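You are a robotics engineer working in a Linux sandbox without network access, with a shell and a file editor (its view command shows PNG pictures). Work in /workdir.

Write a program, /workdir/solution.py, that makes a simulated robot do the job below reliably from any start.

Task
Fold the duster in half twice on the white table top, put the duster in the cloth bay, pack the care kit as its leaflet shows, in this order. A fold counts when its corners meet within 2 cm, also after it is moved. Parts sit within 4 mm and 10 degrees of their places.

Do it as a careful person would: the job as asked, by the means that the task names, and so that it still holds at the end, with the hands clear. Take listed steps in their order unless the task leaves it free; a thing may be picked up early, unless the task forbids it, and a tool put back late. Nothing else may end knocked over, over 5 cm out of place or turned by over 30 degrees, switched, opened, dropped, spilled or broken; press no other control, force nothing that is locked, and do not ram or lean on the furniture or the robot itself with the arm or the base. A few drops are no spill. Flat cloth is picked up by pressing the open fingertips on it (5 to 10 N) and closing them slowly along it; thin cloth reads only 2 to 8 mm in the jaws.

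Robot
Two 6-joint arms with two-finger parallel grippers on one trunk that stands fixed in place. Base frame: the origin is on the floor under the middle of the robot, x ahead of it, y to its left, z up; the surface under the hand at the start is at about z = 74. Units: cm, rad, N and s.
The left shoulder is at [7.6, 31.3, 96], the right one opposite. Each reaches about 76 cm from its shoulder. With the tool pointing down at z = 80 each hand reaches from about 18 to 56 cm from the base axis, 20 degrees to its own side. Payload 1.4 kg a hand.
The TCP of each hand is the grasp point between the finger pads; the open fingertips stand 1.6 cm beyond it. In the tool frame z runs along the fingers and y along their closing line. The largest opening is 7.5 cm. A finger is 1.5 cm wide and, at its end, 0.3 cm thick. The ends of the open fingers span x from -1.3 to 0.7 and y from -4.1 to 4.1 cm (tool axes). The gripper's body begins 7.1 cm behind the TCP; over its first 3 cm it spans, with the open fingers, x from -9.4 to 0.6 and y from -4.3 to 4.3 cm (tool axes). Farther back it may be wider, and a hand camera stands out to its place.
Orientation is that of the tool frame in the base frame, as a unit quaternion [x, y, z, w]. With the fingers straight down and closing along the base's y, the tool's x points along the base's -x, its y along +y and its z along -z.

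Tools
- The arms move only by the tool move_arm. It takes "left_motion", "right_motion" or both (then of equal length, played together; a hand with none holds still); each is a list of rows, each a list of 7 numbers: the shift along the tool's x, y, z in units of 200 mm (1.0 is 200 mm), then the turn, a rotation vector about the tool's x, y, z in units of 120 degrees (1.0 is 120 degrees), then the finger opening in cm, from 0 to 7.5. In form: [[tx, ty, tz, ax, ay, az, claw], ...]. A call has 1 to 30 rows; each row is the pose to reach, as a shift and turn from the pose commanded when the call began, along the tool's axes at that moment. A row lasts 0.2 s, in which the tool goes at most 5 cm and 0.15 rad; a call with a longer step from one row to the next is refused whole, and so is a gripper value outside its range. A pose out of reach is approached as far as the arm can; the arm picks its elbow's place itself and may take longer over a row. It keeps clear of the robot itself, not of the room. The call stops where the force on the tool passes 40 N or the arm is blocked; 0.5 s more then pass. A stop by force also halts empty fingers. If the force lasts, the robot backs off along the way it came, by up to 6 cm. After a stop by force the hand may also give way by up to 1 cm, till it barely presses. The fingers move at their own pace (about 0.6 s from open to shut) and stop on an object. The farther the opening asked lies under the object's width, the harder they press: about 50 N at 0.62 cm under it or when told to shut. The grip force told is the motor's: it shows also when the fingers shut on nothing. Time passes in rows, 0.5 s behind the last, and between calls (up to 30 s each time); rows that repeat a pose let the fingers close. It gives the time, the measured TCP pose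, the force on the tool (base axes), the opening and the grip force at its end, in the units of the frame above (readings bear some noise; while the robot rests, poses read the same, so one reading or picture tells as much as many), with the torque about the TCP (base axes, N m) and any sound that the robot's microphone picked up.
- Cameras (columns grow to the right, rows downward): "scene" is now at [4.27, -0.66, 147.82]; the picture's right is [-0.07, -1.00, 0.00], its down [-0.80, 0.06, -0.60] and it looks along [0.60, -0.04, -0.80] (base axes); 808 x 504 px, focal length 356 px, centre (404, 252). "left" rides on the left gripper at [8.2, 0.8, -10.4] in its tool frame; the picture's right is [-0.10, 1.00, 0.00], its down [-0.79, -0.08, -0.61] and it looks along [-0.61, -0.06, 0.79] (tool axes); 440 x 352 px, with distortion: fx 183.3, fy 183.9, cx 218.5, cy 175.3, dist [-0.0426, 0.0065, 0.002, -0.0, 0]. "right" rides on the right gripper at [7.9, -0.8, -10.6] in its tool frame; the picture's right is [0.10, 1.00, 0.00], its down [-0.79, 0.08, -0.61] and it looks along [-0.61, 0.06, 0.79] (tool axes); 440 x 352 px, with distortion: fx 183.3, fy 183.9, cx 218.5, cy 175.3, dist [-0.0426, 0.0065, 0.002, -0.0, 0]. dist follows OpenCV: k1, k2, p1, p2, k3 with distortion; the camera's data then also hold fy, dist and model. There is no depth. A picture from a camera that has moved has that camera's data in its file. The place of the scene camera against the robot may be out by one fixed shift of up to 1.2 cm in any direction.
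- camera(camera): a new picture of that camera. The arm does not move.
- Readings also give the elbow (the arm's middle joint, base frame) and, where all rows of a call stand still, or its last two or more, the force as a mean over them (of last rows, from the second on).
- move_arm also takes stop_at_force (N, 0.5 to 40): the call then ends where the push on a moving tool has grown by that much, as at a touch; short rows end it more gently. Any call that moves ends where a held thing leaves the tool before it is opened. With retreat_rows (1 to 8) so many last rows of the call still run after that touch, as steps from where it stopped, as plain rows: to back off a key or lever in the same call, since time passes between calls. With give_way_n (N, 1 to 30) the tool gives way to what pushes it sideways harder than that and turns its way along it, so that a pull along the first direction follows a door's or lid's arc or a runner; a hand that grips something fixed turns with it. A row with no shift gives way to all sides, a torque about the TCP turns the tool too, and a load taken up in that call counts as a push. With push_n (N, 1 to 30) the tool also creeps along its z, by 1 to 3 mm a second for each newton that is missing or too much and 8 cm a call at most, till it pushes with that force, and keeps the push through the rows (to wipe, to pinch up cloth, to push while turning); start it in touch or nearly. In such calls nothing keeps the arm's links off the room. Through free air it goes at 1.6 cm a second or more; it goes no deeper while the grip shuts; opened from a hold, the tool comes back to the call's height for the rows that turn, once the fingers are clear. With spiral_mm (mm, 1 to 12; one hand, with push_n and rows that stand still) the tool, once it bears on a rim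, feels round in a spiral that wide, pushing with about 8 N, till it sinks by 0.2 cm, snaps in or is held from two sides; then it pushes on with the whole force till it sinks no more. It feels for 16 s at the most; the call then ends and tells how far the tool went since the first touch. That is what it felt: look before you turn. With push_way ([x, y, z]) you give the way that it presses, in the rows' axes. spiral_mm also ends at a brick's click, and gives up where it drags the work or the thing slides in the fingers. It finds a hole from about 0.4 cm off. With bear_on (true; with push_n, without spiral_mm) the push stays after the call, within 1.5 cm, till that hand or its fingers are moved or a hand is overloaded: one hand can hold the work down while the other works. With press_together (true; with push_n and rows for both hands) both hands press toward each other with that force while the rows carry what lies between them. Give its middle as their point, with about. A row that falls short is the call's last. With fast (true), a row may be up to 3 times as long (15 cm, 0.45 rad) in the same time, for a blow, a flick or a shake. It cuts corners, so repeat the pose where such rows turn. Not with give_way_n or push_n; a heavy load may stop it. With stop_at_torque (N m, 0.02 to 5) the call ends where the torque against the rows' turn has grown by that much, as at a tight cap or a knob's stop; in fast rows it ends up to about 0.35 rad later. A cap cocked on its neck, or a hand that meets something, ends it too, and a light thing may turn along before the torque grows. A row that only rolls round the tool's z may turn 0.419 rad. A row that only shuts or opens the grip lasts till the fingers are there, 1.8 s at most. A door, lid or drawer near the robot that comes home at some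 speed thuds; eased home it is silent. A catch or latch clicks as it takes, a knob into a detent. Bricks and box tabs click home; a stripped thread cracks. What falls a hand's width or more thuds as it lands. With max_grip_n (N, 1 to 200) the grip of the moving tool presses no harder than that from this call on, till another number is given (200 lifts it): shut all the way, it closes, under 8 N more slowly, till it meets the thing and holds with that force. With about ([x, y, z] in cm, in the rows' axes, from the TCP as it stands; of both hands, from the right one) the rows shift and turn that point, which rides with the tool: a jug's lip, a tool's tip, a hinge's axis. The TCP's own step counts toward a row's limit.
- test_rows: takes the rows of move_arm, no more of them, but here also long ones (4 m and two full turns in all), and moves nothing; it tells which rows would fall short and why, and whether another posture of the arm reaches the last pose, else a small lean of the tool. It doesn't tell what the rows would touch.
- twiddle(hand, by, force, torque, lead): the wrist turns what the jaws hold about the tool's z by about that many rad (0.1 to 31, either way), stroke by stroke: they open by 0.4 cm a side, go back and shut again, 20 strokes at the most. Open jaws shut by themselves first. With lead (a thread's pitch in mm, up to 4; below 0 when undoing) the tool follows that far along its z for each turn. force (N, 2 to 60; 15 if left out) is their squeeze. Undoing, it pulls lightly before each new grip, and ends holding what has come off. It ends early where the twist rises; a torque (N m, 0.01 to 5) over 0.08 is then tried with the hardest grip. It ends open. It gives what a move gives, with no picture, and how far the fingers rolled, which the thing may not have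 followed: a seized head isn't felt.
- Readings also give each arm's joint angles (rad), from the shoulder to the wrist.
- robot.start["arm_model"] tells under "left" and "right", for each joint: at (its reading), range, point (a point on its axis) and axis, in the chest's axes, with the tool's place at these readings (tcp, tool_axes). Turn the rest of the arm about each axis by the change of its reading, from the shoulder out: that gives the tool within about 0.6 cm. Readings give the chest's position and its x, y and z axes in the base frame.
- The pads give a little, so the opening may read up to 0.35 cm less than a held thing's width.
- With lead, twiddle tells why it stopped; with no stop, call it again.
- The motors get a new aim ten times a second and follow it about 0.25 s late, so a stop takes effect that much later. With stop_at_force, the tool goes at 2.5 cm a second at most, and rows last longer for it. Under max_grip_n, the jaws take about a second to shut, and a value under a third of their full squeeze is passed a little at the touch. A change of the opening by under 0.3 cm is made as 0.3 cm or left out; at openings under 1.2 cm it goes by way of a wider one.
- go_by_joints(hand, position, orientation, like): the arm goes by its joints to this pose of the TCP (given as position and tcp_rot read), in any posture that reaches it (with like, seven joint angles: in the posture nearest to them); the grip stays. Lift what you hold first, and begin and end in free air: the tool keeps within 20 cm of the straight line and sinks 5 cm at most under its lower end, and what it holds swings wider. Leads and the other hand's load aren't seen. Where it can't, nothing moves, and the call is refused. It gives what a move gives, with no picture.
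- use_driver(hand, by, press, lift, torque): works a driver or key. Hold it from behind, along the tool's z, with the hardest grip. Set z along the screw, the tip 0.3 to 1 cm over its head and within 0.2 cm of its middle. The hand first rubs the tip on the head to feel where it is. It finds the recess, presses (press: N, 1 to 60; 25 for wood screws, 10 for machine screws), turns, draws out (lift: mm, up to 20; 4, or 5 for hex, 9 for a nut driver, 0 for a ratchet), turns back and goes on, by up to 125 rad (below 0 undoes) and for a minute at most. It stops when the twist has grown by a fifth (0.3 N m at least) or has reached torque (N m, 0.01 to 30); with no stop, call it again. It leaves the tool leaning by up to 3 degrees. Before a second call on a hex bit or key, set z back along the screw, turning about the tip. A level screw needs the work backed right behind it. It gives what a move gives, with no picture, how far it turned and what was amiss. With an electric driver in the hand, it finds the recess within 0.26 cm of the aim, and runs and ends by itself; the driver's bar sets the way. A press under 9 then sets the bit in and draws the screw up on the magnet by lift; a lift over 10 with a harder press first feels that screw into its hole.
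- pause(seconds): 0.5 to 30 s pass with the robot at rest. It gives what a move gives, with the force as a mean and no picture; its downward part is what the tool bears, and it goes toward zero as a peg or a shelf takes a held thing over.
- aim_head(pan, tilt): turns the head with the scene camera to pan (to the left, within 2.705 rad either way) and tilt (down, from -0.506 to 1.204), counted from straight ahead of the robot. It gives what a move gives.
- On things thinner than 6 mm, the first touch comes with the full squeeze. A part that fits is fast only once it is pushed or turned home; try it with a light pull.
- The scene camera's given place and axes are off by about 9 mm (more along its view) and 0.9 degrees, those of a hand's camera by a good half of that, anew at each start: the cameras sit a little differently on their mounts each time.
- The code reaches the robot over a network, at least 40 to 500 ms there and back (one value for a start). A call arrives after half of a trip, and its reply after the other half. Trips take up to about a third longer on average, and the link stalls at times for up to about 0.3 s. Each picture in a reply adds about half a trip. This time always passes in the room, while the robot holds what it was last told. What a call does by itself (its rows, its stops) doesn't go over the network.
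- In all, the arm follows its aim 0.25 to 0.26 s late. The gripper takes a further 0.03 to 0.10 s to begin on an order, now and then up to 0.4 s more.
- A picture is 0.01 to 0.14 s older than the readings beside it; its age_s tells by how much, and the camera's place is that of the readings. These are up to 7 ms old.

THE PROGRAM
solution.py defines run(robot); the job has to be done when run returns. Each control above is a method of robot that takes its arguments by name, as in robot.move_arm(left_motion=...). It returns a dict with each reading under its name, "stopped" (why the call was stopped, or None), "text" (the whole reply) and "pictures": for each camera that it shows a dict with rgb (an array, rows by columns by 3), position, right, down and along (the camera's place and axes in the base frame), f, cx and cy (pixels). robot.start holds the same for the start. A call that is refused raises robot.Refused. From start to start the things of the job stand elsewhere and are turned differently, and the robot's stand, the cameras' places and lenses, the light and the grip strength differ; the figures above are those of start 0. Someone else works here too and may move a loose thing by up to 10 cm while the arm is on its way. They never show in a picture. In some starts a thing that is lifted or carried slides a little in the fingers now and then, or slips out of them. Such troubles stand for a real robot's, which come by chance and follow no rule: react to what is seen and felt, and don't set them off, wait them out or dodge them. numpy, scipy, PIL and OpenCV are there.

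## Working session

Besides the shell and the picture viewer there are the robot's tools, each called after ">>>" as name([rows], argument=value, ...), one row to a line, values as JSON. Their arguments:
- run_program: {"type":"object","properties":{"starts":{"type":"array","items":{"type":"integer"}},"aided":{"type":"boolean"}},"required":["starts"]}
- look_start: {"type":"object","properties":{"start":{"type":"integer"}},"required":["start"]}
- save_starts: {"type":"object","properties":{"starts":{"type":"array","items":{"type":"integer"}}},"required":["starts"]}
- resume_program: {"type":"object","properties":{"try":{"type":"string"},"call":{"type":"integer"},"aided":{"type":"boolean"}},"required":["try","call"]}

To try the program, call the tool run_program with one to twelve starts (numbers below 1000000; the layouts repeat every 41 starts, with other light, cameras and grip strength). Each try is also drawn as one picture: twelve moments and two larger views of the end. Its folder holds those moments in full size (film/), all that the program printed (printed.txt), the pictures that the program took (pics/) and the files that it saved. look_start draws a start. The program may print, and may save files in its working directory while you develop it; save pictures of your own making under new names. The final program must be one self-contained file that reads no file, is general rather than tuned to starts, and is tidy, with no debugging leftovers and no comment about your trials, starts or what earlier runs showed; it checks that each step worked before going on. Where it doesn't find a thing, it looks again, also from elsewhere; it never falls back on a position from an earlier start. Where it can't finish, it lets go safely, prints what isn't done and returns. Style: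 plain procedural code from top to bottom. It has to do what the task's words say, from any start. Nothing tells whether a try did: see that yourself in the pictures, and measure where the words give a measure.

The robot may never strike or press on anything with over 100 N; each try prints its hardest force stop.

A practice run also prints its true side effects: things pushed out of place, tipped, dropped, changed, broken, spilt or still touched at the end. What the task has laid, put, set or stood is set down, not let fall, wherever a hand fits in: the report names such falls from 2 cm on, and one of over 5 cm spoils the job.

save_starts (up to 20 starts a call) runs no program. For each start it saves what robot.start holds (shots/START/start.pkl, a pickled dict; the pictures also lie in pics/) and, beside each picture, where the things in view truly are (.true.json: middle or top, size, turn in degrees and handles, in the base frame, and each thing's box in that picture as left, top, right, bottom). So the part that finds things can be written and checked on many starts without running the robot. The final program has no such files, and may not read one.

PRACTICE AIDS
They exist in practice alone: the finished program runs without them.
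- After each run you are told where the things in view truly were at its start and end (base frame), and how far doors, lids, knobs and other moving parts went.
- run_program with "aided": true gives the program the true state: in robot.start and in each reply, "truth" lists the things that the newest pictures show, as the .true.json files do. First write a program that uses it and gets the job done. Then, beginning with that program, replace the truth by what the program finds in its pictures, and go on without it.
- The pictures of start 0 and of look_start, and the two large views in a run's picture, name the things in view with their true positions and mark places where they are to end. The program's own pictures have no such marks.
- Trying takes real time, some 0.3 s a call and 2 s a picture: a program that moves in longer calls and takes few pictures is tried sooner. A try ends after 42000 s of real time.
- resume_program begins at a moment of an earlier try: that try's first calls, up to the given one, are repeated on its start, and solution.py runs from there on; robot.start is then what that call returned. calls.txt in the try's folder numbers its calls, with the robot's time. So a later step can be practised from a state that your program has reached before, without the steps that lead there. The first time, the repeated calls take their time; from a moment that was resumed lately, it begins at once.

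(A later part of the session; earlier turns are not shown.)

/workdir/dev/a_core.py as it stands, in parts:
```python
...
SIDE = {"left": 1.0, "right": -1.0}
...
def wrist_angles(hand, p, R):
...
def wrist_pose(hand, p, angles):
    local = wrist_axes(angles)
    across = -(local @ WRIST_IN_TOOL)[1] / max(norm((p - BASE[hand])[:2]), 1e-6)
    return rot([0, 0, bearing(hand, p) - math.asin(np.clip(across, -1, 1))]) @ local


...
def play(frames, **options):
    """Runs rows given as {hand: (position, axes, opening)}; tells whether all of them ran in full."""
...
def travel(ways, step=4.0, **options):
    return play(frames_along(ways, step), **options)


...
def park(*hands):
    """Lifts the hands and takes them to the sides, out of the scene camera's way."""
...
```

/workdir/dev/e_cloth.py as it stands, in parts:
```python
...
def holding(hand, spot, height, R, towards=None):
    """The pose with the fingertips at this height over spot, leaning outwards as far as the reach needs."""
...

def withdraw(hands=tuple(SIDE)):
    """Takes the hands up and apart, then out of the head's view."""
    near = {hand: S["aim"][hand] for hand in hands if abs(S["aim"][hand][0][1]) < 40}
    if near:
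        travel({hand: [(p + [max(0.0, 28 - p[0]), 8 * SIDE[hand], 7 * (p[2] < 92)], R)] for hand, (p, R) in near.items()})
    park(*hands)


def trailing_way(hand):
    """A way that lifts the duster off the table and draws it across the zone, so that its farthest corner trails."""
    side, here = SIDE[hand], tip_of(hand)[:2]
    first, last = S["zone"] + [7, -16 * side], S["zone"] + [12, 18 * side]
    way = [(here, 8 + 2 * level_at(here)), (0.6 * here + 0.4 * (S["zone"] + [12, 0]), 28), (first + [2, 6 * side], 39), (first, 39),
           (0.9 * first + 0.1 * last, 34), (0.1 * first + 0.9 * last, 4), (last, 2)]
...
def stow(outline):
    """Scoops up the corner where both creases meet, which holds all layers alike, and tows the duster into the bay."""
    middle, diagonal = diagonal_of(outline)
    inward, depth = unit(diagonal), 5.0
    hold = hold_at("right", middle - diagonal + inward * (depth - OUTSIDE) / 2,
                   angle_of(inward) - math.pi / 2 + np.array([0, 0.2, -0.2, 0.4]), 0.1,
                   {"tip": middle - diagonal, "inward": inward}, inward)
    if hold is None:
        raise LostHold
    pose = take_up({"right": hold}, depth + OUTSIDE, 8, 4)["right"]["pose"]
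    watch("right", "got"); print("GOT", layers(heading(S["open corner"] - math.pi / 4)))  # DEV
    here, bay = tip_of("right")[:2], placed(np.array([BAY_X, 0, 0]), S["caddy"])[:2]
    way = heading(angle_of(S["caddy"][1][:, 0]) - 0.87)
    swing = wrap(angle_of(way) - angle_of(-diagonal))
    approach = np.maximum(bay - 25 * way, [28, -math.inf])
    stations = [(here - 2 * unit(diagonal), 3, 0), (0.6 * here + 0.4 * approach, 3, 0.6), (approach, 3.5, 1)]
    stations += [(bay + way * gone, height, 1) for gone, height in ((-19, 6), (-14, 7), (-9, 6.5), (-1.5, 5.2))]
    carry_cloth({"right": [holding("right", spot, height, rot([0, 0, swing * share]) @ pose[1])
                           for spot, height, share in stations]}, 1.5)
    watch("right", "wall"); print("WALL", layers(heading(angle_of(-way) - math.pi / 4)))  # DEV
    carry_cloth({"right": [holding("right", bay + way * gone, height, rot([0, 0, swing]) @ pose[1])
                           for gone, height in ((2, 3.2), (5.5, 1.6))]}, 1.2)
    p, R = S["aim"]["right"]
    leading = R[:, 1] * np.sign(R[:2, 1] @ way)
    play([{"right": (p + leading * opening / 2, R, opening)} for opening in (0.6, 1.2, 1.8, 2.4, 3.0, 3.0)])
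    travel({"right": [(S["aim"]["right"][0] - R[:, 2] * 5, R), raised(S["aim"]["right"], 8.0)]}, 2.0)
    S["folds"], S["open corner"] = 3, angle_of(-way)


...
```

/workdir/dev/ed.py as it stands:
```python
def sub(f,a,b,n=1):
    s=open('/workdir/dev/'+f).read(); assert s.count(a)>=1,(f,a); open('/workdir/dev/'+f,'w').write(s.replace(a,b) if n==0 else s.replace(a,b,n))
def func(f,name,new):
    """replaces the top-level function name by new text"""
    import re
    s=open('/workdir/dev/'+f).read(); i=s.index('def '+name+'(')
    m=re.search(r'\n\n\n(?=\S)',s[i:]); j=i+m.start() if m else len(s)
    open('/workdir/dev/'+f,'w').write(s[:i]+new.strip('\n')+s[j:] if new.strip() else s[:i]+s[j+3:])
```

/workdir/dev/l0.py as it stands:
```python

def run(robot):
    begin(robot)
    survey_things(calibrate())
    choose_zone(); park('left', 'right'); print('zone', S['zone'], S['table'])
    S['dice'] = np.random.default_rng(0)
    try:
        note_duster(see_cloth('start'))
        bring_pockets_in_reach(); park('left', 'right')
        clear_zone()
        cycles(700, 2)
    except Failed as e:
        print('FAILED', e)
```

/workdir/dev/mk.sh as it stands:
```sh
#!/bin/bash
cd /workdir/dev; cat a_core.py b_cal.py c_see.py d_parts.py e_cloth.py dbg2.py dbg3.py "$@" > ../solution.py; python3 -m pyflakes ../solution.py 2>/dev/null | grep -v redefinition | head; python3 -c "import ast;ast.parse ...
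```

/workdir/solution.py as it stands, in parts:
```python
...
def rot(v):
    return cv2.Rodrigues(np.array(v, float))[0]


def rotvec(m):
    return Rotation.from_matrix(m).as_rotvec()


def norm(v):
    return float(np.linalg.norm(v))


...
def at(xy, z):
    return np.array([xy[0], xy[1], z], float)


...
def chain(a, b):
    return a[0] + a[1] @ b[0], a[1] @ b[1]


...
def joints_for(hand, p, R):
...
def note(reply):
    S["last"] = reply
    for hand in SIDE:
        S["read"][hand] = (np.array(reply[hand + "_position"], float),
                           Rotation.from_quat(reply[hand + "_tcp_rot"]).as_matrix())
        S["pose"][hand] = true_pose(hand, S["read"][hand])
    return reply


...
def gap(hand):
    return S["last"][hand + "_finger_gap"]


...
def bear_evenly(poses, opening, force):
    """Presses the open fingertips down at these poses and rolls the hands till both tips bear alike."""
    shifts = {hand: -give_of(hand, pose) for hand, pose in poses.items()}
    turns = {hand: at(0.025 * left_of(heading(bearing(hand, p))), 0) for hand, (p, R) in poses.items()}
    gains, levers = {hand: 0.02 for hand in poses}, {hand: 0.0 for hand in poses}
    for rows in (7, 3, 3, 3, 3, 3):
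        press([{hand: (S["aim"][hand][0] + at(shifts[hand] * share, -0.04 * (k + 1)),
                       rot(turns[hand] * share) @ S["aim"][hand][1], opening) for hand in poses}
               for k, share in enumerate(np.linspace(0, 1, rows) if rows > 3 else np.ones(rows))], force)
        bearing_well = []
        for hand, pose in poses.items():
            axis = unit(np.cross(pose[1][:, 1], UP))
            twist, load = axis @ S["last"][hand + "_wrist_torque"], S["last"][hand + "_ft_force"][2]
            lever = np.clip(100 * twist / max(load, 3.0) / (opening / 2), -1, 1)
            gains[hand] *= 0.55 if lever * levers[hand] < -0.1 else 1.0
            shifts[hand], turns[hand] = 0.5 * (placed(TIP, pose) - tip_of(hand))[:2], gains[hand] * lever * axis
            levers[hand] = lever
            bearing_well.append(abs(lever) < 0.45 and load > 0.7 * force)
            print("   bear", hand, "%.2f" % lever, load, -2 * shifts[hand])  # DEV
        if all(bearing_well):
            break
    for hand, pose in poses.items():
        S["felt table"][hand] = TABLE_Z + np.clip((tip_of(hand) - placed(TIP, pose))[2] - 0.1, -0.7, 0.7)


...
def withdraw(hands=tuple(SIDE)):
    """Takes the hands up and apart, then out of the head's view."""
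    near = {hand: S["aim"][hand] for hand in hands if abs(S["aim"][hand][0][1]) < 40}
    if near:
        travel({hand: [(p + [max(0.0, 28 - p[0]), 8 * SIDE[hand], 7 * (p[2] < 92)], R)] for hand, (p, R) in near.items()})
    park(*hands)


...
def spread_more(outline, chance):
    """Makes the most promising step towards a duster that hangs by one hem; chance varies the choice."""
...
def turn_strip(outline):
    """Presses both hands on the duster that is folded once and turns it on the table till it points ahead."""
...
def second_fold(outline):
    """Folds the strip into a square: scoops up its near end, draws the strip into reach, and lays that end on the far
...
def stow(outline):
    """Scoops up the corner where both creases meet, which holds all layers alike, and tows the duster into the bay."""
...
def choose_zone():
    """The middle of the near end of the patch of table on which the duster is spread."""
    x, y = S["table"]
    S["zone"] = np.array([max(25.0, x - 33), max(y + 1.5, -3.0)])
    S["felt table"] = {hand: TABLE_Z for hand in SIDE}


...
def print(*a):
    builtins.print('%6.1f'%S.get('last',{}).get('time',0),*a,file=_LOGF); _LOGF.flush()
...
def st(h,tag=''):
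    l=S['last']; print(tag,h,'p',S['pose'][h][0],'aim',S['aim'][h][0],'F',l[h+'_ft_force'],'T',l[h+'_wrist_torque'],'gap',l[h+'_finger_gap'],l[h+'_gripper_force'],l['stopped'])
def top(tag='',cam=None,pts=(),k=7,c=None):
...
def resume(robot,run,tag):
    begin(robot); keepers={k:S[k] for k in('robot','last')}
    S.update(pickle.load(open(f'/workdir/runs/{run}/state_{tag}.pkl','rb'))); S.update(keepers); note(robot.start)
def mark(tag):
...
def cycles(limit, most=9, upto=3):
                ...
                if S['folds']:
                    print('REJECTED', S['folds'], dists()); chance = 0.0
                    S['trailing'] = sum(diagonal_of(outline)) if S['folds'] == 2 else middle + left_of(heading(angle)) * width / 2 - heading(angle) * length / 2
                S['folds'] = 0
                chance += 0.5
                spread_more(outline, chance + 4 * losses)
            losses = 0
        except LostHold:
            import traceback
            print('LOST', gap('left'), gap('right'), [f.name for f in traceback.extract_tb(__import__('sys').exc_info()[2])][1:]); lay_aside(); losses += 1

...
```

```bash
cd /workdir/dev; cat > mock.py <<'EOF'
"""Ideal arms without cloth, to run code paths offline. usage: from mock import *; M=load(run,tag)"""
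import os,pickle,glob,importlib.util,numpy as np,math,sys
from scipy.spatial.transform import Rotation
def load(run,tag):
    os.makedirs('/tmp/mock',exist_ok=True); os.chdir('/tmp/mock')
    spec=importlib.util.spec_from_file_location('sol','/workdir/solution.py'); M=importlib.util.module_from_spec(spec); spec.loader.exec_module(M)
    import builtins; M.print=builtins.print
    S=M.S; S.update(pickle.load(open(f'/workdir/runs/{run}/state_{tag}.pkl','rb')))
    class Robot:
        class Refused(Exception): pass
        def __init__(s): s.pose=dict(S['sent']); s.gap={h:7.5 for h in M.SIDE}; s.t=0; s.low=9
        def reply(s,text=''):
            r={'time':s.t,'stopped':None,'text':text}
            for h,(p,R) in s.pose.items():
                r.update({h+'_position':p,h+'_tcp_rot':Rotation.from_matrix(R).as_quat(),h+'_finger_gap':max(s.gap[h],0.2),h+'_ft_force':[0,0,7.],h+'_wrist_torque':[0,0,0.],h+'_gripper_force':0})
            return r
        def move_arm(s,**k):
            for h in M.SIDE:
                rows=k.get(h+'_motion')
                if not rows: continue
                assert len(rows)<=30
                p0=s.pose[h]; last=p0
                for i,r in enumerate(rows):
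                    p=M.chain(p0,(np.array(r[:3])*20,M.rot(np.array(r[3:6])*math.radians(120))))
                    assert M.norm(p[0]-last[0])<=5 and M.norm(M.rotvec(last[1].T@p[1]))<=0.15,(h,i,M.norm(p[0]-last[0]),M.norm(M.rotvec(last[1].T@p[1])))
                    q=M.joints_for(h,*p); m=np.minimum(q-M.LOW,M.HIGH-q)
                    if m.min()<0: print('LIMIT',h,p[0].round(1),m.round(2),[f.name for f in __import__('traceback').extract_stack()][-6:-2])
                    last=p
                s.pose[h]=last; s.gap[h]=rows[-1][6]; n=len(rows)
            s.t+=0.2*n+0.8
            return s.reply()
        def test_rows(s,**k): return s.reply()
        def pause(s,seconds): return s.reply()
    S['robot']=Robot(); M.note(S['robot'].reply())
    V={h:pickle.load(open(glob.glob(f'/workdir/runs/081_start19/v*_one{h}.pkl')[0],'rb'))['view'] for h in M.SIDE}
    def picture(name):
        if name=='scene': return dict(V['left'],name='scene')
        return dict(V[name],pose=M.chain(S['pose'][name],S['fix'][name]['mount']),tool=S['pose'][name],gap=M.gap(name))
    M.picture=picture
    M.corner_in=lambda view,corner,reach,z=0:dict(corner,blunt=False)
    return M
def outline_of(M,middle,angle,length,width):
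    c=np.array([[1,1],[-1,1],[-1,-1],[1,-1],[1,1]])*[length/2,width/2]@M.rot([0,0,angle])[:2,:2].T+middle
    return np.vstack([np.linspace(a,b,round(M.norm(b-a)/0.25),endpoint=False) for a,b in zip(c,c[1:])])
EOF
cat > t10.py <<'EOF'
from mock import *
for table in ([51,-12],[66,3],[46,-17]):
    M=load('081_start19','edge12'); S=M.S; S['last step']=''
    S['caddy']=(S['caddy'][0]+M.at(np.array(table)-S['table'],0),S['caddy'][1]); S['table']=np.array(table,float); S['parts']={}; M.choose_zone()
    M.left_behind0=M.left_behind; M.left_behind=lambda *a: M.left_behind0(*a) and False
    M.print=lambda *a:None
    print('table',table)
    o=outline_of(M,S['zone']+[17,0],0,29,29); M.spread_more(o,0); print('fold1',S['folds'],S['robot'].t); M.withdraw()
    M.turn_strip(outline_of(M,np.array([max(42.5,S['zone'][0]+14.5)-7,S['zone'][1]]),1.57,29,14.5)); print('turn',S['robot'].t); M.withdraw()
    M.second_fold(outline_of(M,S['zone']+[17,-1],0,29,14.5)); print('fold2',S['robot'].t); M.withdraw()
    M.stow(outline_of(M,np.array([max(43,S['table'][0]-18)-7,S['zone'][1]]),0,14.6,14.5)); print('stow',S['robot'].t); M.withdraw()
EOF
python3 t10.py 2>&1 | cut -c1-200 | tail -60
```

```text
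LIMIT right [ 44.4 -27.8  85.3] [ 2.51  1.38  0.91  0.24  1.02 -0.13] ['<module>', 'withdraw', 'travel']
LIMIT left [44.  21.5 90.5] [ 2.5   1.41  0.75  0.06  0.99 -0.08] ['<module>', 'withdraw', 'park', 'travel']
LIMIT left [43.9 21.5 94.6] [ 2.5   1.53  0.77  0.06  0.99 -0.08] ['<module>', 'withdraw', 'park', 'travel']
LIMIT left [43.9 21.5 94.6] [ 2.5   1.53  0.77  0.06  0.99 -0.08] ['<module>', 'withdraw', 'park', 'travel']
LIMIT left [43.4 22.3 94.7] [ 2.51  1.55  0.79  0.05  1.   -0.02] ['<module>', 'withdraw', 'park', 'travel']
LIMIT right [ 44.4 -27.8  89.3] [ 2.51  1.42  0.81  0.1   1.02 -0.13] ['<module>', 'withdraw', 'park', 'travel']
LIMIT right [ 44.5 -27.8  93.4] [ 2.51  1.51  0.79  0.06  1.02 -0.12] ['<module>', 'withdraw', 'park', 'travel']
LIMIT right [ 44.5 -27.8  93.4] [ 2.51  1.51  0.79  0.06  1.02 -0.12] ['<module>', 'withdraw', 'park', 'travel']
LIMIT right [ 43.9 -28.4  93.5] [ 2.5   1.52  0.79  0.05  1.04 -0.07] ['<module>', 'withdraw', 'park', 'travel']
LIMIT right [ 43.4 -29.1  93.7] [ 2.49  1.53  0.8   0.05  1.05 -0.01] ['<module>', 'withdraw', 'park', 'travel']
turn 79.0
fold2 135.79999999999998
LIMIT left [45.1 14.5 86.6] [ 2.34  1.25  0.65  0.12  0.98 -0.05] ['<module>', 'withdraw', 'travel']
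LIMIT left [45.1 14.5 90.7] [ 2.34  1.33  0.61  0.05  0.98 -0.05] ['<module>', 'withdraw', 'park', 'travel']
LIMIT left [45.  14.5 94.7] [ 2.34  1.44  0.62  0.05  0.98 -0.05] ['<module>', 'withdraw', 'park', 'travel']
LIMIT left [45.  14.5 94.7] [ 2.34  1.44  0.62  0.05  0.98 -0.05] ['<module>', 'withdraw', 'park', 'travel']
stow 177.0
table [66, 3]
fold1 1 49.80000000000001
LIMIT left [48.7 29.3 86.6] [ 2.47  1.22  0.59  0.09  0.99 -0.06] ['<module>', 'withdraw', 'travel']
LIMIT right [ 49.5 -20.   85.3] [ 2.47  1.13  0.47  0.08  1.   -0.06] ['<module>', 'withdraw', 'travel']
LIMIT left [48.6 29.2 90.6] [ 2.47  1.31  0.58  0.05  0.99 -0.06] ['<module>', 'withdraw', 'park', 'travel']
LIMIT left [48.5 29.2 94.7] [ 2.47  1.42  0.6   0.05  0.99 -0.06] ['<module>', 'withdraw', 'park', 'travel']
LIMIT left [48.5 29.2 94.7] [ 2.47  1.42  0.6   0.05  0.99 -0.06] ['<module>', 'withdraw', 'park', 'travel']
LIMIT right [ 49.5 -20.   89.4] [ 2.47  1.22  0.47  0.05  1.   -0.06] ['<module>', 'withdraw', 'park', 'travel']
LIMIT right [ 49.6 -20.   93.5] [ 2.47  1.33  0.49  0.05  1.   -0.06] ['<module>', 'withdraw', 'park', 'travel']
LIMIT right [ 49.6 -20.   93.5] [ 2.47  1.33  0.49  0.05  1.   -0.06] ['<module>', 'withdraw', 'park', 'travel']
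turn 78.00000000000001
fold2 135.0
LIMIT left [49.8 22.2 86.6] [ 2.53  1.15  0.46  0.06  0.98 -0.04] ['<module>', 'withdraw', 'travel']
LIMIT left [49.7 22.2 90.7] [ 2.53  1.26  0.49  0.05  0.98 -0.04] ['<module>', 'withdraw', 'park', 'travel']
LIMIT left [49.7 22.2 94.7] [ 2.53  1.37  0.51  0.05  0.98 -0.04] ['<module>', 'withdraw', 'park', 'travel']
LIMIT left [49.7 22.2 94.7] [ 2.53  1.37  0.51  0.05  0.98 -0.04] ['<module>', 'withdraw', 'park', 'travel']
LIMIT right [ 64.2 -34.5  77.2] [ 2.54  0.73 -0.    0.63  1.47  1.33] ['<module>', 'stow']
LIMIT right [ 64.3 -34.7  77.3] [ 2.53  0.7  -0.06  0.6   1.47  1.33] ['<module>', 'stow']
LIMIT right [ 64.5 -35.   77.3] [ 2.53  0.66 -0.13  0.56  1.47  1.32] ['<module>', 'stow']
LIMIT right [ 64.5 -35.   77.3] [ 2.53  0.66 -0.13  0.56  1.47  1.32] ['<module>', 'stow']
stow 176.00000000000003
table [46, -17]
fold1 1 50.80000000000001
LIMIT left [44.1 18.8 84.3] [ 2.44  1.34  0.9   0.3   0.97 -0.01] ['<module>', 'withdraw', 'travel']
LIMIT left [44.1 21.5 86.5] [ 2.5   1.37  0.86  0.19  0.99 -0.08] ['<module>', 'withdraw', 'travel']
LIMIT right [ 44.4 -25.   83. ] [ 2.57  1.36  0.98  0.36  1.   -0.05] ['<module>', 'withdraw', 'travel']
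LIMIT right [ 44.4 -27.8  85.3] [ 2.51  1.38  0.91  0.24  1.02 -0.13] ['<module>', 'withdraw', 'travel']
LIMIT left [44.  21.5 90.5] [ 2.5   1.41  0.75  0.06  0.99 -0.08] ['<module>', 'withdraw', 'park', 'travel']
LIMIT left [43.9 21.5 94.6] [ 2.5   1.53  0.77  0.06  0.99 -0.08] ['<module>', 'withdraw', 'park', 'travel']
LIMIT left [43.9 21.5 94.6] [ 2.5   1.53  0.77  0.06  0.99 -0.08] ['<module>', 'withdraw', 'park', 'travel']
LIMIT left [43.4 22.3 94.7] [ 2.51  1.55  0.79  0.05  1.   -0.02] ['<module>', 'withdraw', 'park', 'travel']
LIMIT right [ 44.4 -27.8  89.3] [ 2.51  1.42  0.81  0.1   1.02 -0.13] ['<module>', 'withdraw', 'park', 'travel']
LIMIT right [ 44.5 -27.8  93.4] [ 2.51  1.51  0.79  0.06  1.02 -0.12] ['<module>', 'withdraw', 'park', 'travel']
LIMIT right [ 44.5 -27.8  93.4] [ 2.51  1.51  0.79  0.06  1.02 -0.12] ['<module>', 'withdraw', 'park', 'travel']
LIMIT right [ 43.9 -28.4  93.5] [ 2.5   1.52  0.79  0.05  1.04 -0.07] ['<module>', 'withdraw', 'park', 'travel']
LIMIT right [ 43.4 -29.1  93.7] [ 2.49  1.53  0.8   0.05  1.05 -0.01] ['<module>', 'withdraw', 'park', 'travel']
turn 79.2
fold2 136.2
LIMIT left [45.1 14.5 86.6] [ 2.34  1.25  0.65  0.12  0.98 -0.05] ['<module>', 'withdraw', 'travel']
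LIMIT left [45.1 14.5 90.7] [ 2.34  1.33  0.61  0.05  0.98 -0.05] ['<module>', 'withdraw', 'park', 'travel']
LIMIT left [45.  14.5 94.7] [ 2.34  1.44  0.62  0.05  0.98 -0.05] ['<module>', 'withdraw', 'park', 'travel']
LIMIT left [45.  14.5 94.7] [ 2.34  1.44  0.62  0.05  0.98 -0.05] ['<module>', 'withdraw', 'park', 'travel']
stow 177.6
```

```bash
cd /workdir/dev; python3 - <<'EOF'
from ed import *
f='e_cloth.py'
func(f,'withdraw','''
def withdraw(hands=tuple(SIDE)):
    """Takes the hands up and apart, then out of the head's view."""
    ways = {}
    for hand in hands:
        p, R = S["aim"][hand]
        if abs(p[1]) < 40:
            away = p + [max(0.0, 28 - p[0]), 8 * SIDE[hand], 7 * (p[2] < 92)]
            ways[hand] = [(away, wrist_pose(hand, away, wrist_angles(hand, p, R)))]
    if ways:
        travel(ways)
    park(*hands)
''')
sub(f,'''    p, R = S["aim"]["right"]
    leading = R[:, 1] * np.sign(R[:2, 1] @ way)
    play([{"right": (p + leading * opening / 2, R, opening)} for opening in (0.6, 1.2, 1.8, 2.4, 3.0, 3.0)])
''','''    R = S["aim"]["right"][1]
    play([{"right": (*holding("right", bay + way * (5.5 + opening / 2), 1.6, R), opening)} for opening in (0.6, 1.2, 1.8, 2.4, 3.0, 3.0)])
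''')
EOF
./mk.sh m0.py l0.py; python3 t10.py 2>&1 | cut -c1-200 | tail -30
```

```text
table [51, -12]
fold1 1 50.600000000000016
turn 78.2
fold2 134.6
stow 175.0
table [66, 3]
fold1 1 49.80000000000001
turn 77.40000000000002
fold2 134.4
stow 174.8
table [46, -17]
fold1 1 50.80000000000001
turn 78.4
fold2 135.0
stow 175.6
```

>>> run_program(starts=[1,2,4,6,7,9,12,13,14,15,16,17], aided=true)

```text
start 1: the program ran to its end; ended at 855 s after 417 calls; force stops 0; side effects: none; picture: runs/082_start1/film.png
truly, at the start (base frame, cm): duster middle [46.8, -9.9, 76.3], its own corners [[42.0, -10.0, 74.1], [47.0, -18.9, 74.1], [41.4, -12.8, 78.1], [45.3, 1.7, 74.1]], 20% lying open; white table top top [56.0, -7.0, 74.0], turned -90.0 degrees; cloth bay top [49.5, -39.5, 74.4], turned -90.0 degrees; worktop oil bottle middle [41.2, 33.7, 79.6], turned 100.0 degrees; green beeswax tin middle [39.8, 13.2, 76.3], turned 169.0 degrees; touch up pot middle [34.1, 33.1, 76.9], turned 22.0 degrees; cork block middle [67.2, 37.2, 77.7], turned -61.0 degrees; brown filler stick middle [35.2, 22.5, 77.0], turned 163.0 degrees; white filler stick middle [25.9, 11.2, 77.0], turned 16.0 degrees; black filler stick middle [52.5, 30.4, 77.0], turned 38.0 degrees; yellow filler stick middle [59.9, 8.6, 77.0], turned -160.0 degrees; care kit caddy middle [43.1, -39.5, 75.7], turned -90.0 degrees
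truly, at the end (base frame, cm): duster middle [46.8, -0.5, 74.6], its own corners [[40.9, -14.9, 74.1], [55.9, -8.8, 74.6], [50.7, 17.6, 74.1], [29.0, 5.2, 75.2]], 73% lying open; white table top top [56.0, -7.0, 74.0], turned -90.0 degrees; cloth bay top [49.5, -39.5, 74.4], turned -90.0 degrees; worktop oil bottle middle [41.2, 33.7, 79.6], turned 100.0 degrees; green beeswax tin middle [43.4, 44.1, 76.3], turned -144.0 degrees; cork block middle [67.2, 37.2, 77.7], turned -61.0 degrees; brown filler stick middle [35.2, 22.5, 77.0], turned 163.0 degrees; white filler stick middle [33.8, 42.0, 77.0], turned 113.0 degrees; black filler stick middle [52.5, 30.4, 77.0], turned 38.0 degrees; yellow filler stick middle [27.4, 37.5, 77.0], turned -117.0 degrees; care kit caddy middle [43.1, -39.5, 75.7], turned -90.0 degrees; care kit leaflet middle [77.6, -28.9, 87.3], turned -93.0 degrees

start 2: the program ran to its end; ended at 878 s after 466 calls; force stops 0; side effects: none; picture: runs/082_start2/film.png
truly, at the start (base frame, cm): duster middle [44.5, -6.2, 76.3], its own corners [[39.2, -7.3, 74.1], [45.0, -16.7, 75.5], [38.6, -6.6, 78.0], [44.6, 5.8, 74.6]], 22% lying open; white table top top [61.0, -7.0, 74.0], turned -90.0 degrees; cloth bay top [54.5, -39.5, 74.4], turned -90.0 degrees; worktop oil bottle middle [54.6, 32.1, 79.6], turned -110.0 degrees; green beeswax tin middle [65.1, 9.5, 76.3], turned -67.0 degrees; touch up pot middle [45.0, 12.3, 76.9], turned 78.0 degrees; cork block middle [34.2, 31.3, 77.7], turned -7.0 degrees; brown filler stick middle [34.9, 21.3, 77.0], turned -69.0 degrees; white filler stick middle [70.2, 33.0, 77.0], turned -44.0 degrees; black filler stick middle [35.5, 37.4, 77.0], turned -117.0 degrees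; yellow filler stick middle [71.4, 21.4, 77.0], turned -151.0 degrees; care kit caddy middle [48.1, -39.5, 75.7], turned -90.0 degrees; folded shorts middle [46.0, 73.8, 76.4], turned -89.0 degrees; folded shorts middle [45.4, 72.9, 74.8], turned -91.0 degrees
truly, at the end (base frame, cm): duster middle [53.4, -6.1, 74.5], its own corners [[38.9, -0.1, 74.1], [43.3, -18.8, 74.1], [49.8, -15.1, 74.5], [56.0, 11.5, 74.5]], 56% lying open; white table top top [61.0, -7.0, 74.0], turned -90.0 degrees; worktop oil bottle middle [54.6, 32.1, 79.6], turned -110.0 degrees; touch up pot middle [33.0, 44.9, 76.9], turned 131.0 degrees; cork block middle [34.2, 31.3, 77.7], turned -7.0 degrees; yellow filler stick middle [71.4, 21.4, 77.0], turned -151.0 degrees; care kit leaflet middle [80.2, -30.7, 87.3], turned -99.0 degrees; care kit caddy middle [48.1, -39.5, 75.7], turned -90.0 degrees

start 4: the program ran to its end; ended at 970 s after 522 calls; force stops 1, the hardest at 40 N; side effects: none; picture: runs/082_start4/film.png
truly, at the start (base frame, cm): duster middle [40.5, -19.1, 76.1], its own corners [[37.0, -22.6, 74.1], [45.7, -28.6, 74.9], [37.5, -24.2, 78.6], [35.1, -7.2, 74.1]], 21% lying open; white table top top [51.0, -17.0, 74.0], turned -90.0 degrees; cloth bay top [44.5, -49.5, 74.4], turned -90.0 degrees; worktop oil bottle middle [32.6, -2.7, 79.6], turned 57.0 degrees; green beeswax tin middle [22.9, -3.2, 76.3], turned 127.0 degrees; touch up pot middle [28.3, 30.3, 76.9], turned 30.0 degrees; cork block middle [47.9, 3.0, 77.7], turned -7.0 degrees; brown filler stick middle [61.2, 21.8, 77.0], turned 145.0 degrees; white filler stick middle [22.6, 9.9, 77.0], turned 152.0 degrees; black filler stick middle [50.2, 10.1, 77.0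], turned 86.0 degrees; yellow filler stick middle [38.6, 20.3, 77.0], turned -48.0 degrees; folded shorts middle [36.0, 63.8, 76.4], turned -89.0 degrees; folded shorts middle [35.4, 62.9, 74.8], turned -91.0 degrees; care kit caddy middle [38.1, -49.5, 75.7], turned -90.0 degrees; level middle [56.5, 70.0, 75.8], turned -84.0 degrees
truly, at the end (base frame, cm): duster middle [53.5, -1.7, 75.4], its own corners [[47.2, 5.4, 74.1], [52.1, 9.3, 74.1], [54.2, -17.2, 74.2], [50.7, -12.7, 74.1]], 25% lying open; white table top top [51.0, -17.0, 74.0], turned -90.0 degrees; green beeswax tin middle [48.7, 35.4, 76.3], turned 164.0 degrees; touch up pot middle [28.3, 30.3, 76.9], turned 30.0 degrees; cork block middle [54.1, 29.6, 75.3], turned -16.0 degrees; white filler stick middle [43.1, 27.2, 77.0], turned 175.0 degrees; yellow filler stick middle [35.0, 25.3, 77.0], turned -10.0 degrees; care kit leaflet middle [67.3, -46.7, 87.3], turned -90.0 degrees; care kit caddy middle [38.1, -49.5, 75.7], turned -90.0 degrees

start 6: the program ran to its end; ended at 886 s after 495 calls; force stops 0; side effects: none; picture: runs/082_start6/film.png
truly, at the start (base frame, cm): duster middle [36.2, -2.5, 76.1], its own corners [[32.0, -5.7, 74.1], [41.3, -10.2, 74.1], [33.0, -6.4, 75.9], [27.2, 6.9, 74.1]], 21% lying open; white table top top [51.0, -2.0, 74.0], turned -90.0 degrees; cloth bay top [44.5, -34.5, 74.4], turned -90.0 degrees; worktop oil bottle middle [48.4, 45.8, 79.6], turned 71.0 degrees; green beeswax tin middle [41.7, 27.5, 76.3], turned -25.0 degrees; touch up pot middle [54.2, 21.0, 76.9], turned -137.0 degrees; cork block middle [34.0, 44.9, 77.7], turned 142.0 degrees; brown filler stick middle [37.4, 35.9, 77.0], turned 140.0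 degrees; white filler stick middle [55.0, 37.2, 77.0], turned -130.0 degrees; black filler stick middle [25.4, 14.3, 77.0], turned 154.0 degrees; yellow filler stick middle [33.2, 14.3, 77.0], turned 72.0 degrees; care kit caddy middle [38.1, -34.5, 75.7], turned -90.0 degrees
truly, at the end (base frame, cm): duster middle [42.1, -0.3, 74.1], its own corners [[51.8, -15.3, 74.3], [50.8, 14.3, 74.2], [28.6, 14.7, 74.6], [28.1, -14.0, 74.8]], 89% lying open; white table top top [51.0, -2.0, 74.0], turned -90.0 degrees; green beeswax tin middle [41.7, 27.5, 76.3], turned -25.0 degrees; touch up pot middle [40.2, 50.4, 76.9], turned -96.0 degrees; cork block middle [34.0, 44.9, 77.7], turned 142.0 degrees; yellow filler stick middle [30.7, 30.7, 77.0], turned 92.0 degrees; care kit leaflet middle [71.5, -31.3, 87.3], turned -85.0 degrees; care kit caddy middle [39.4, -34.5, 75.7], turned -90.0 degrees

start 7: the program ran to its end; ended at 922 s after 645 calls; force stops 0; side effects: none; picture: runs/082_start7/film.png
truly, at the start (base frame, cm): duster middle [38.2, -7.2, 76.0], its own corners [[35.4, -12.6, 74.1], [43.7, -16.1, 74.1], [33.9, -11.5, 77.5], [33.6, 4.1, 74.1]], 21% lying open; white table top top [46.0, -7.0, 74.0], turned -90.0 degrees; cloth bay top [39.5, -39.5, 74.4], turned -90.0 degrees; worktop oil bottle middle [22.2, 23.3, 79.6], turned 63.0 degrees; green beeswax tin middle [23.9, 35.4, 76.3], turned 66.0 degrees; touch up pot middle [40.4, 30.3, 76.9], turned -177.0 degrees; cork block middle [49.1, 24.3, 77.7], turned 154.0 degrees; brown filler stick middle [41.5, 24.4, 77.0], turned 149.0 degrees; white filler stick middle [53.2, 8.3, 77.0], turned -5.0 degrees; black filler stick middle [36.1, 15.5, 77.0], turned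 90.0 degrees; yellow filler stick middle [22.9, 12.4, 77.0], turned -117.0 degrees; care kit caddy middle [33.1, -39.5, 75.7], turned -90.0 degrees; care kit leaflet middle [66.0, -35.8, 87.3], turned -98.0 degrees
truly, at the end (base frame, cm): duster middle [45.2, 6.1, 74.7], its own corners [[27.7, 12.4, 74.8], [40.6, 14.6, 74.1], [52.2, 0.5, 74.1], [42.5, -12.0, 74.1]], 66% lying open; white table top top [46.0, -7.0, 74.0], turned -90.0 degrees; cloth bay top [42.8, -47.4, 74.4], turned -93.0 degrees; worktop oil bottle middle [35.8, 39.2, 79.6], turned 126.0 degrees; green beeswax tin middle [23.9, 35.4, 76.3], turned 66.0 degrees; touch up pot middle [40.4, 30.3, 76.9], turned -177.0 degrees; cork block middle [51.1, 28.6, 75.3], turned 156.0 degrees; brown filler stick middle [41.5, 24.4, 77.0], turned 149.0 degrees; white filler stick middle [45.7, 37.2, 77.0], turned -79.0 degrees; black filler stick middle [27.8, 45.4, 77.0], turned 126.0 degrees; yellow filler stick middle [31.9, 27.1, 77.0], turned -95.0 degrees

start 9: the program ran to its end; ended at 911 s after 463 calls; force stops 0; side effects: none; picture: runs/082_start9/film.png
truly, at the start (base frame, cm): duster middle [46.4, -18.3, 76.2], its own corners [[41.6, -18.1, 74.1], [44.7, -27.9, 74.1], [39.1, -16.8, 77.1], [54.7, -7.0, 74.1]], 21% lying open; white table top top [51.0, -17.0, 74.0], turned -90.0 degrees; cloth bay top [44.5, -49.5, 74.4], turned -90.0 degrees; worktop oil bottle middle [61.0, 15.2, 79.6], turned 125.0 degrees; green beeswax tin middle [61.8, 27.5, 76.3], turned -39.0 degrees; touch up pot middle [48.6, 19.8, 76.9], turned 40.0 degrees; cork block middle [43.2, 5.3, 77.7], turned 29.0 degrees; brown filler stick middle [38.8, 16.2, 77.0], turned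 -14.0 degrees; white filler stick middle [54.3, 7.5, 77.0], turned 112.0 degrees; black filler stick middle [33.5, 22.1, 77.0], turned -97.0 degrees; yellow filler stick middle [37.0, -0.3, 77.0], turned 32.0 degrees; folded shorts middle [36.0, 63.8, 76.4], turned -89.0 degrees; folded shorts middle [35.4, 62.9, 74.8], turned -91.0 degrees; care kit caddy middle [38.1, -49.5, 75.7], turned -90.0 degrees; level middle [56.5, 70.0, 75.8], turned -84.0 degrees
truly, at the end (base frame, cm): duster middle [42.0, -3.2, 74.1], its own corners [[56.7, 11.3, 74.1], [55.6, -17.0, 76.1], [27.5, -18.4, 74.1], [29.2, 9.2, 74.1]], 98% lying open; white table top top [51.0, -17.0, 74.0], turned -90.0 degrees; worktop oil bottle middle [33.7, 35.0, 79.6], turned 151.0 degrees; green beeswax tin middle [61.8, 27.5, 76.3], turned -39.0 degrees; cork block middle [50.8, 25.0, 77.7], turned 82.0 degrees; brown filler stick middle [26.6, 27.3, 77.0], turned -8.0 degrees; white filler stick middle [42.6, 23.1, 77.0], turned 170.0 degrees; black filler stick middle [33.5, 22.1, 77.0], turned -97.0 degrees; care kit leaflet middle [71.8, -51.1, 87.3], turned -92.0 degrees; care kit caddy middle [38.1, -49.5, 75.7], turned -90.0 degrees

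start 12: the program ran to its end; ended at 1009 s after 461 calls; force stops 0; side effects: none; picture: runs/082_start12/film.png
truly, at the start (base frame, cm): duster middle [42.4, -13.5, 76.0], its own corners [[37.6, -16.2, 74.3], [45.8, -22.8, 74.1], [36.9, -16.3, 74.4], [36.5, -2.3, 74.1]], 23% lying open; white table top top [51.0, -17.0, 74.0], turned -90.0 degrees; cloth bay top [44.5, -49.5, 74.4], turned -90.0 degrees; worktop oil bottle middle [61.1, 29.4, 79.6], turned -97.0 degrees; green beeswax tin middle [41.2, 16.0, 76.3], turned 34.0 degrees; touch up pot middle [28.5, 17.6, 76.9], turned 148.0 degrees; cork block middle [29.4, -2.3, 77.7], turned 172.0 degrees; brown filler stick middle [60.0, 19.8, 77.0], turned -166.0 degrees; white filler stick middle [21.5, 10.1, 77.0], turned -27.0 degrees; black filler stick middle [53.8, 19.3, 77.0], turned -145.0 degrees; yellow filler stick middle [27.7, 22.5, 77.0], turned 180.0 degrees; care kit caddy middle [38.1, -49.5, 75.7], turned -90.0 degrees; folded shorts middle [36.0, 63.8, 76.4], turned -89.0 degrees; folded shorts middle [35.4, 62.9, 74.8], turned -91.0 degrees; care kit leaflet middle [69.9, -46.5, 87.3], turned -94.0 degrees
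truly, at the end (base frame, cm): duster middle [41.8, -3.0, 74.1], its own corners [[55.9, -17.9, 74.7], [56.8, 11.3, 74.1], [27.7, 11.9, 75.3], [27.7, -17.5, 74.1]], 99% lying open; white table top top [51.0, -17.0, 74.0], turned -90.0 degrees; worktop oil bottle middle [61.1, 29.4, 79.6], turned -97.0 degrees; green beeswax tin middle [26.8, 30.0, 76.3], turned 57.0 degrees; touch up pot middle [36.4, 27.9, 76.9], turned -171.0 degrees; black filler stick middle [44.2, 23.8, 77.0], turned -99.0 degrees; yellow filler stick middle [27.7, 22.5, 77.0], turned 180.0 degrees; care kit leaflet middle [69.9, -46.5, 87.3], turned -94.0 degrees; care kit caddy middle [38.1, -49.5, 75.7], turned -90.0 degrees

start 13: the program ran to its end; ended at 884 s after 491 calls; force stops 0; side effects: none; picture: runs/082_start13/film.png
truly, at the start (base frame, cm): duster middle [40.3, -5.9, 76.1], its own corners [[36.4, -9.4, 74.1], [45.4, -14.4, 74.1], [36.1, -11.2, 77.9], [33.3, 4.3, 74.1]], 22% lying open; white table top top [56.0, -7.0, 74.0], turned -90.0 degrees; cloth bay top [49.5, -39.5, 74.4], turned -90.0 degrees; worktop oil bottle middle [68.9, 29.8, 79.6], turned -76.0 degrees; green beeswax tin middle [40.9, 44.3, 76.3], turned 132.0 degrees; touch up pot middle [67.2, 3.7, 76.9], turned -157.0 degrees; cork block middle [40.9, 20.5, 77.7], turned 104.0 degrees; brown filler stick middle [60.2, 23.1, 77.0], turned 45.0 degrees; white filler stick middle [30.2, 6.6, 77.0], turned 34.0 degrees; black filler stick middle [46.2, 13.8, 77.0], turned 19.0 degrees; yellow filler stick middle [64.4, 13.8, 77.0], turned 48.0 degrees; care kit caddy middle [43.1, -39.5, 75.7], turned -90.0 degrees; folded shorts middle [41.0, 73.8, 76.4], turned -89.0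 degrees; folded shorts middle [40.4, 72.9, 74.8], turned -91.0 degrees
truly, at the end (base frame, cm): duster middle [45.1, -2.9, 74.3], its own corners [[50.6, -23.8, 74.1], [36.3, -3.0, 74.1], [49.2, 17.4, 76.6], [31.7, -3.5, 74.7]], 53% lying open; white table top top [56.0, -7.0, 74.0], turned -90.0 degrees; cloth bay top [49.5, -39.5, 74.4], turned -90.0 degrees; worktop oil bottle middle [68.9, 29.8, 79.6], turned -76.0 degrees; green beeswax tin middle [40.9, 44.3, 76.3], turned 132.0 degrees; touch up pot middle [67.2, 3.7, 76.9], turned -157.0 degrees; cork block middle [33.6, 27.3, 77.7], turned 84.0 degrees; brown filler stick middle [60.2, 23.1, 77.0], turned 45.0 degrees; white filler stick middle [33.9, 37.4, 77.0], turned 105.0 degrees; yellow filler stick middle [42.2, 33.3, 77.0], turned 95.0 degrees; care kit caddy middle [43.1, -39.5, 75.7], turned -90.0 degrees; care kit leaflet middle [74.8, -40.0, 87.3], turned -96.0 degrees

start 14: the program ran to its end; ended at 838 s after 483 calls; force stops 0; side effects: none; picture: runs/082_start14/film.png
truly, at the start (base frame, cm): duster middle [35.6, 2.2, 76.0], its own corners [[30.9, 1.5, 74.1], [37.1, -7.0, 74.1], [29.6, -0.6, 76.0], [33.2, 14.6, 74.1]], 22% lying open; white table top top [51.0, -2.0, 74.0], turned -90.0 degrees; cloth bay top [44.5, -34.5, 74.4], turned -90.0 degrees; worktop oil bottle middle [31.4, 37.7, 79.6], turned 133.0 degrees; green beeswax tin middle [48.7, 27.4, 76.3], turned -168.0 degrees; touch up pot middle [45.0, 39.6, 76.9], turned 2.0 degrees; cork block middle [34.3, 27.7, 77.7], turned 118.0 degrees; brown filler stick middle [22.6, 14.2, 77.0], turned 57.0 degrees; white filler stick middle [23.5, 41.7, 77.0], turned 75.0 degrees; black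 filler stick middle [34.0, 18.7, 77.0], turned 141.0 degrees; yellow filler stick middle [56.1, 31.6, 77.0], turned -2.0 degrees; care kit caddy middle [38.1, -34.5, 75.7], turned -90.0 degrees
truly, at the end (base frame, cm): duster middle [45.7, -2.9, 74.8], its own corners [[50.6, -20.6, 74.1], [42.1, -1.8, 74.1], [52.1, 14.4, 74.9], [32.4, -1.1, 74.8]], 42% lying open; white table top top [51.0, -2.0, 74.0], turned -90.0 degrees; cloth bay top [45.0, -34.5, 74.4], turned -90.0 degrees; worktop oil bottle middle [31.4, 37.7, 79.6], turned 133.0 degrees; green beeswax tin middle [50.3, 30.5, 76.3], turned -145.0 degrees; touch up pot middle [45.0, 39.6, 76.9], turned 2.0 degrees; cork block middle [34.3, 27.7, 77.7], turned 118.0 degrees; black filler stick middle [40.8, 32.6, 77.0], turned -174.0 degrees; yellow filler stick middle [56.1, 31.6, 77.0], turned -2.0 degrees; care kit caddy middle [38.7, -34.5, 75.7], turned -90.0 degrees; care kit leaflet middle [71.8, -32.3, 87.3], turned -86.0 degrees

start 15: the program ran to its end; ended at 894 s after 477 calls; force stops 0; side effects: none; picture: runs/082_start15/film.png
truly, at the start (base frame, cm): duster middle [47.3, -9.1, 75.8], its own corners [[42.2, -9.1, 74.1], [44.8, -19.0, 74.1], [42.1, -11.7, 78.5], [49.1, 3.6, 74.1]], 21% lying open; white table top top [56.0, -7.0, 74.0], turned -90.0 degrees; cloth bay top [49.5, -39.5, 74.4], turned -90.0 degrees; worktop oil bottle middle [67.1, 21.2, 79.6], turned -138.0 degrees; green beeswax tin middle [48.8, 21.9, 76.3], turned -124.0 degrees; touch up pot middle [45.2, 47.0, 76.9], turned 136.0 degrees; cork block middle [39.2, 6.2, 77.7], turned -95.0 degrees; brown filler stick middle [39.3, 14.7, 77.0], turned 131.0 degrees; white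 filler stick middle [31.4, 37.5, 77.0], turned 21.0 degrees; black filler stick middle [26.8, 33.3, 77.0], turned -44.0 degrees; yellow filler stick middle [24.6, 20.0, 77.0], turned 170.0 degrees; care kit caddy middle [43.1, -39.5, 75.7], turned -90.0 degrees
truly, at the end (base frame, cm): duster middle [48.8, 10.1, 74.9], its own corners [[60.1, 2.5, 74.1], [44.5, 3.4, 76.0], [48.1, 14.6, 74.3], [42.9, -0.1, 75.7]], 38% lying open; white table top top [56.0, -7.0, 74.0], turned -90.0 degrees; cloth bay top [49.5, -39.5, 74.4], turned -90.0 degrees; worktop oil bottle middle [35.7, 29.7, 79.6], turned -130.0 degrees; green beeswax tin middle [29.1, 25.7, 76.3], turned 147.0 degrees; touch up pot middle [45.2, 47.0, 76.9], turned 136.0 degrees; cork block middle [47.7, 33.8, 77.7], turned -84.0 degrees; brown filler stick middle [31.9, 46.3, 77.0], turned -150.0 degrees; white filler stick middle [31.4, 37.5, 77.0], turned 21.0 degrees; black filler stick middle [26.8, 33.3, 77.0], turned -44.0 degrees; yellow filler stick middle [39.7, 40.1, 77.0], turned -162.0 degrees

start 16: the program ran to its end; ended at 963 s after 524 calls; force stops 0; side effects: none; picture: runs/082_start16/film.png
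truly, at the start (base frame, cm): duster middle [40.4, -4.7, 75.9], its own corners [[35.8, -5.4, 74.1], [42.1, -15.2, 74.1], [35.8, -7.2, 78.9], [39.0, 9.1, 74.1]], 21% lying open; white table top top [51.0, -2.0, 74.0], turned -90.0 degrees; cloth bay top [44.5, -34.5, 74.4], turned -90.0 degrees; worktop oil bottle middle [41.3, 34.2, 79.6], turned -41.0 degrees; green beeswax tin middle [63.5, 15.5, 76.3], turned -156.0 degrees; touch up pot middle [48.6, 20.6, 76.9], turned -43.0 degrees; cork block middle [24.2, 32.4, 77.7], turned -54.0 degrees; brown filler stick middle [23.1, 15.9, 77.0], turned 147.0 degrees; white filler stick middle [30.9, 12.1, 77.0], turned 3.0 degrees; black filler stick middle [40.8, 18.8, 77.0], turned 100.0 degrees; yellow filler stick middle [36.3, 22.9, 77.0], turned 56.0 degrees; care kit caddy middle [38.1, -34.5, 75.7], turned -90.0 degrees
truly, at the end (base frame, cm): duster middle [42.0, 0.1, 74.1], its own corners [[57.1, -13.6, 74.5], [56.6, 14.4, 74.1], [27.5, 14.7, 74.1], [27.7, -14.9, 74.1]], 100% lying open; white table top top [51.0, -2.0, 74.0], turned -90.0 degrees; worktop oil bottle middle [41.3, 34.2, 79.6], turned -41.0 degrees; green beeswax tin middle [49.2, 28.0, 76.3], turned -143.0 degrees; cork block middle [24.2, 32.4, 77.7], turned -54.0 degrees; white filler stick middle [38.3, 46.5, 77.0], turned 27.0 degrees; black filler stick middle [32.3, 26.3, 77.0], turned 83.0 degrees; yellow filler stick middle [30.5, 48.3, 77.0], turned 127.0 degrees; care kit leaflet middle [73.3, -26.9, 87.3], turned -91.0 degrees; care kit caddy middle [39.2, -34.5, 75.7], turned -90.0 degrees

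start 17: the program ran to its end; ended at 874 s after 426 calls; force stops 0; side effects: none; picture: runs/082_start17/film.png
truly, at the start (base frame, cm): duster middle [43.4, 9.2, 76.2], its own corners [[39.3, 7.1, 74.1], [45.1, -2.2, 74.1], [39.2, 3.6, 77.7], [44.3, 22.1, 74.4]], 21% lying open; white table top top [61.0, 3.0, 74.0], turned -90.0 degrees; cloth bay top [54.5, -29.5, 74.4], turned -90.0 degrees; worktop oil bottle middle [69.7, 15.0, 79.6], turned 161.0 degrees; green beeswax tin middle [58.2, 37.2, 76.3], turned -173.0 degrees; touch up pot middle [43.2, 54.0, 76.9], turned -123.0 degrees; cork block middle [35.6, 25.1, 77.7], turned -32.0 degrees; brown filler stick middle [56.8, 15.1, 77.0], turned -97.0 degrees; white filler stick middle [49.6, 35.0, 77.0], turned 3.0 degrees; black filler stick middle [35.5, 35.7, 77.0], turned -104.0 degrees; yellow filler stick middle [45.0, 34.7, 77.0], turned 88.0 degrees; care kit caddy middle [48.1, -29.5, 75.7], turned -90.0 degrees
truly, at the end (base frame, cm): duster middle [48.8, -4.4, 74.8], its own corners [[33.7, 4.5, 74.1], [44.6, 7.4, 76.3], [62.5, -2.5, 75.1], [42.9, -16.8, 74.3]], 55% lying open; white table top top [61.0, 3.0, 74.0], turned -90.0 degrees; cloth bay top [54.5, -29.6, 74.4], turned -90.0 degrees; worktop oil bottle middle [36.7, 45.4, 79.6], turned -142.0 degrees; green beeswax tin middle [58.2, 37.2, 76.3], turned -173.0 degrees; touch up pot middle [43.2, 54.0, 76.9], turned -123.0 degrees; cork block middle [32.8, 55.5, 77.7], turned 44.0 degrees; brown filler stick middle [47.1, 43.6, 77.0], turned -71.0 degrees; white filler stick middle [49.6, 35.0, 77.0], turned 3.0 degrees; black filler stick middle [35.5, 35.7, 77.0], turned -104.0 degrees; yellow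 filler stick middle [45.0, 34.7, 77.0], turned 88.0 degrees; care kit caddy middle [48.2, -29.6, 75.7], turned -90.0 degrees; care kit leaflet middle [81.9, -24.5, 87.3], turned -97.0 degrees
```

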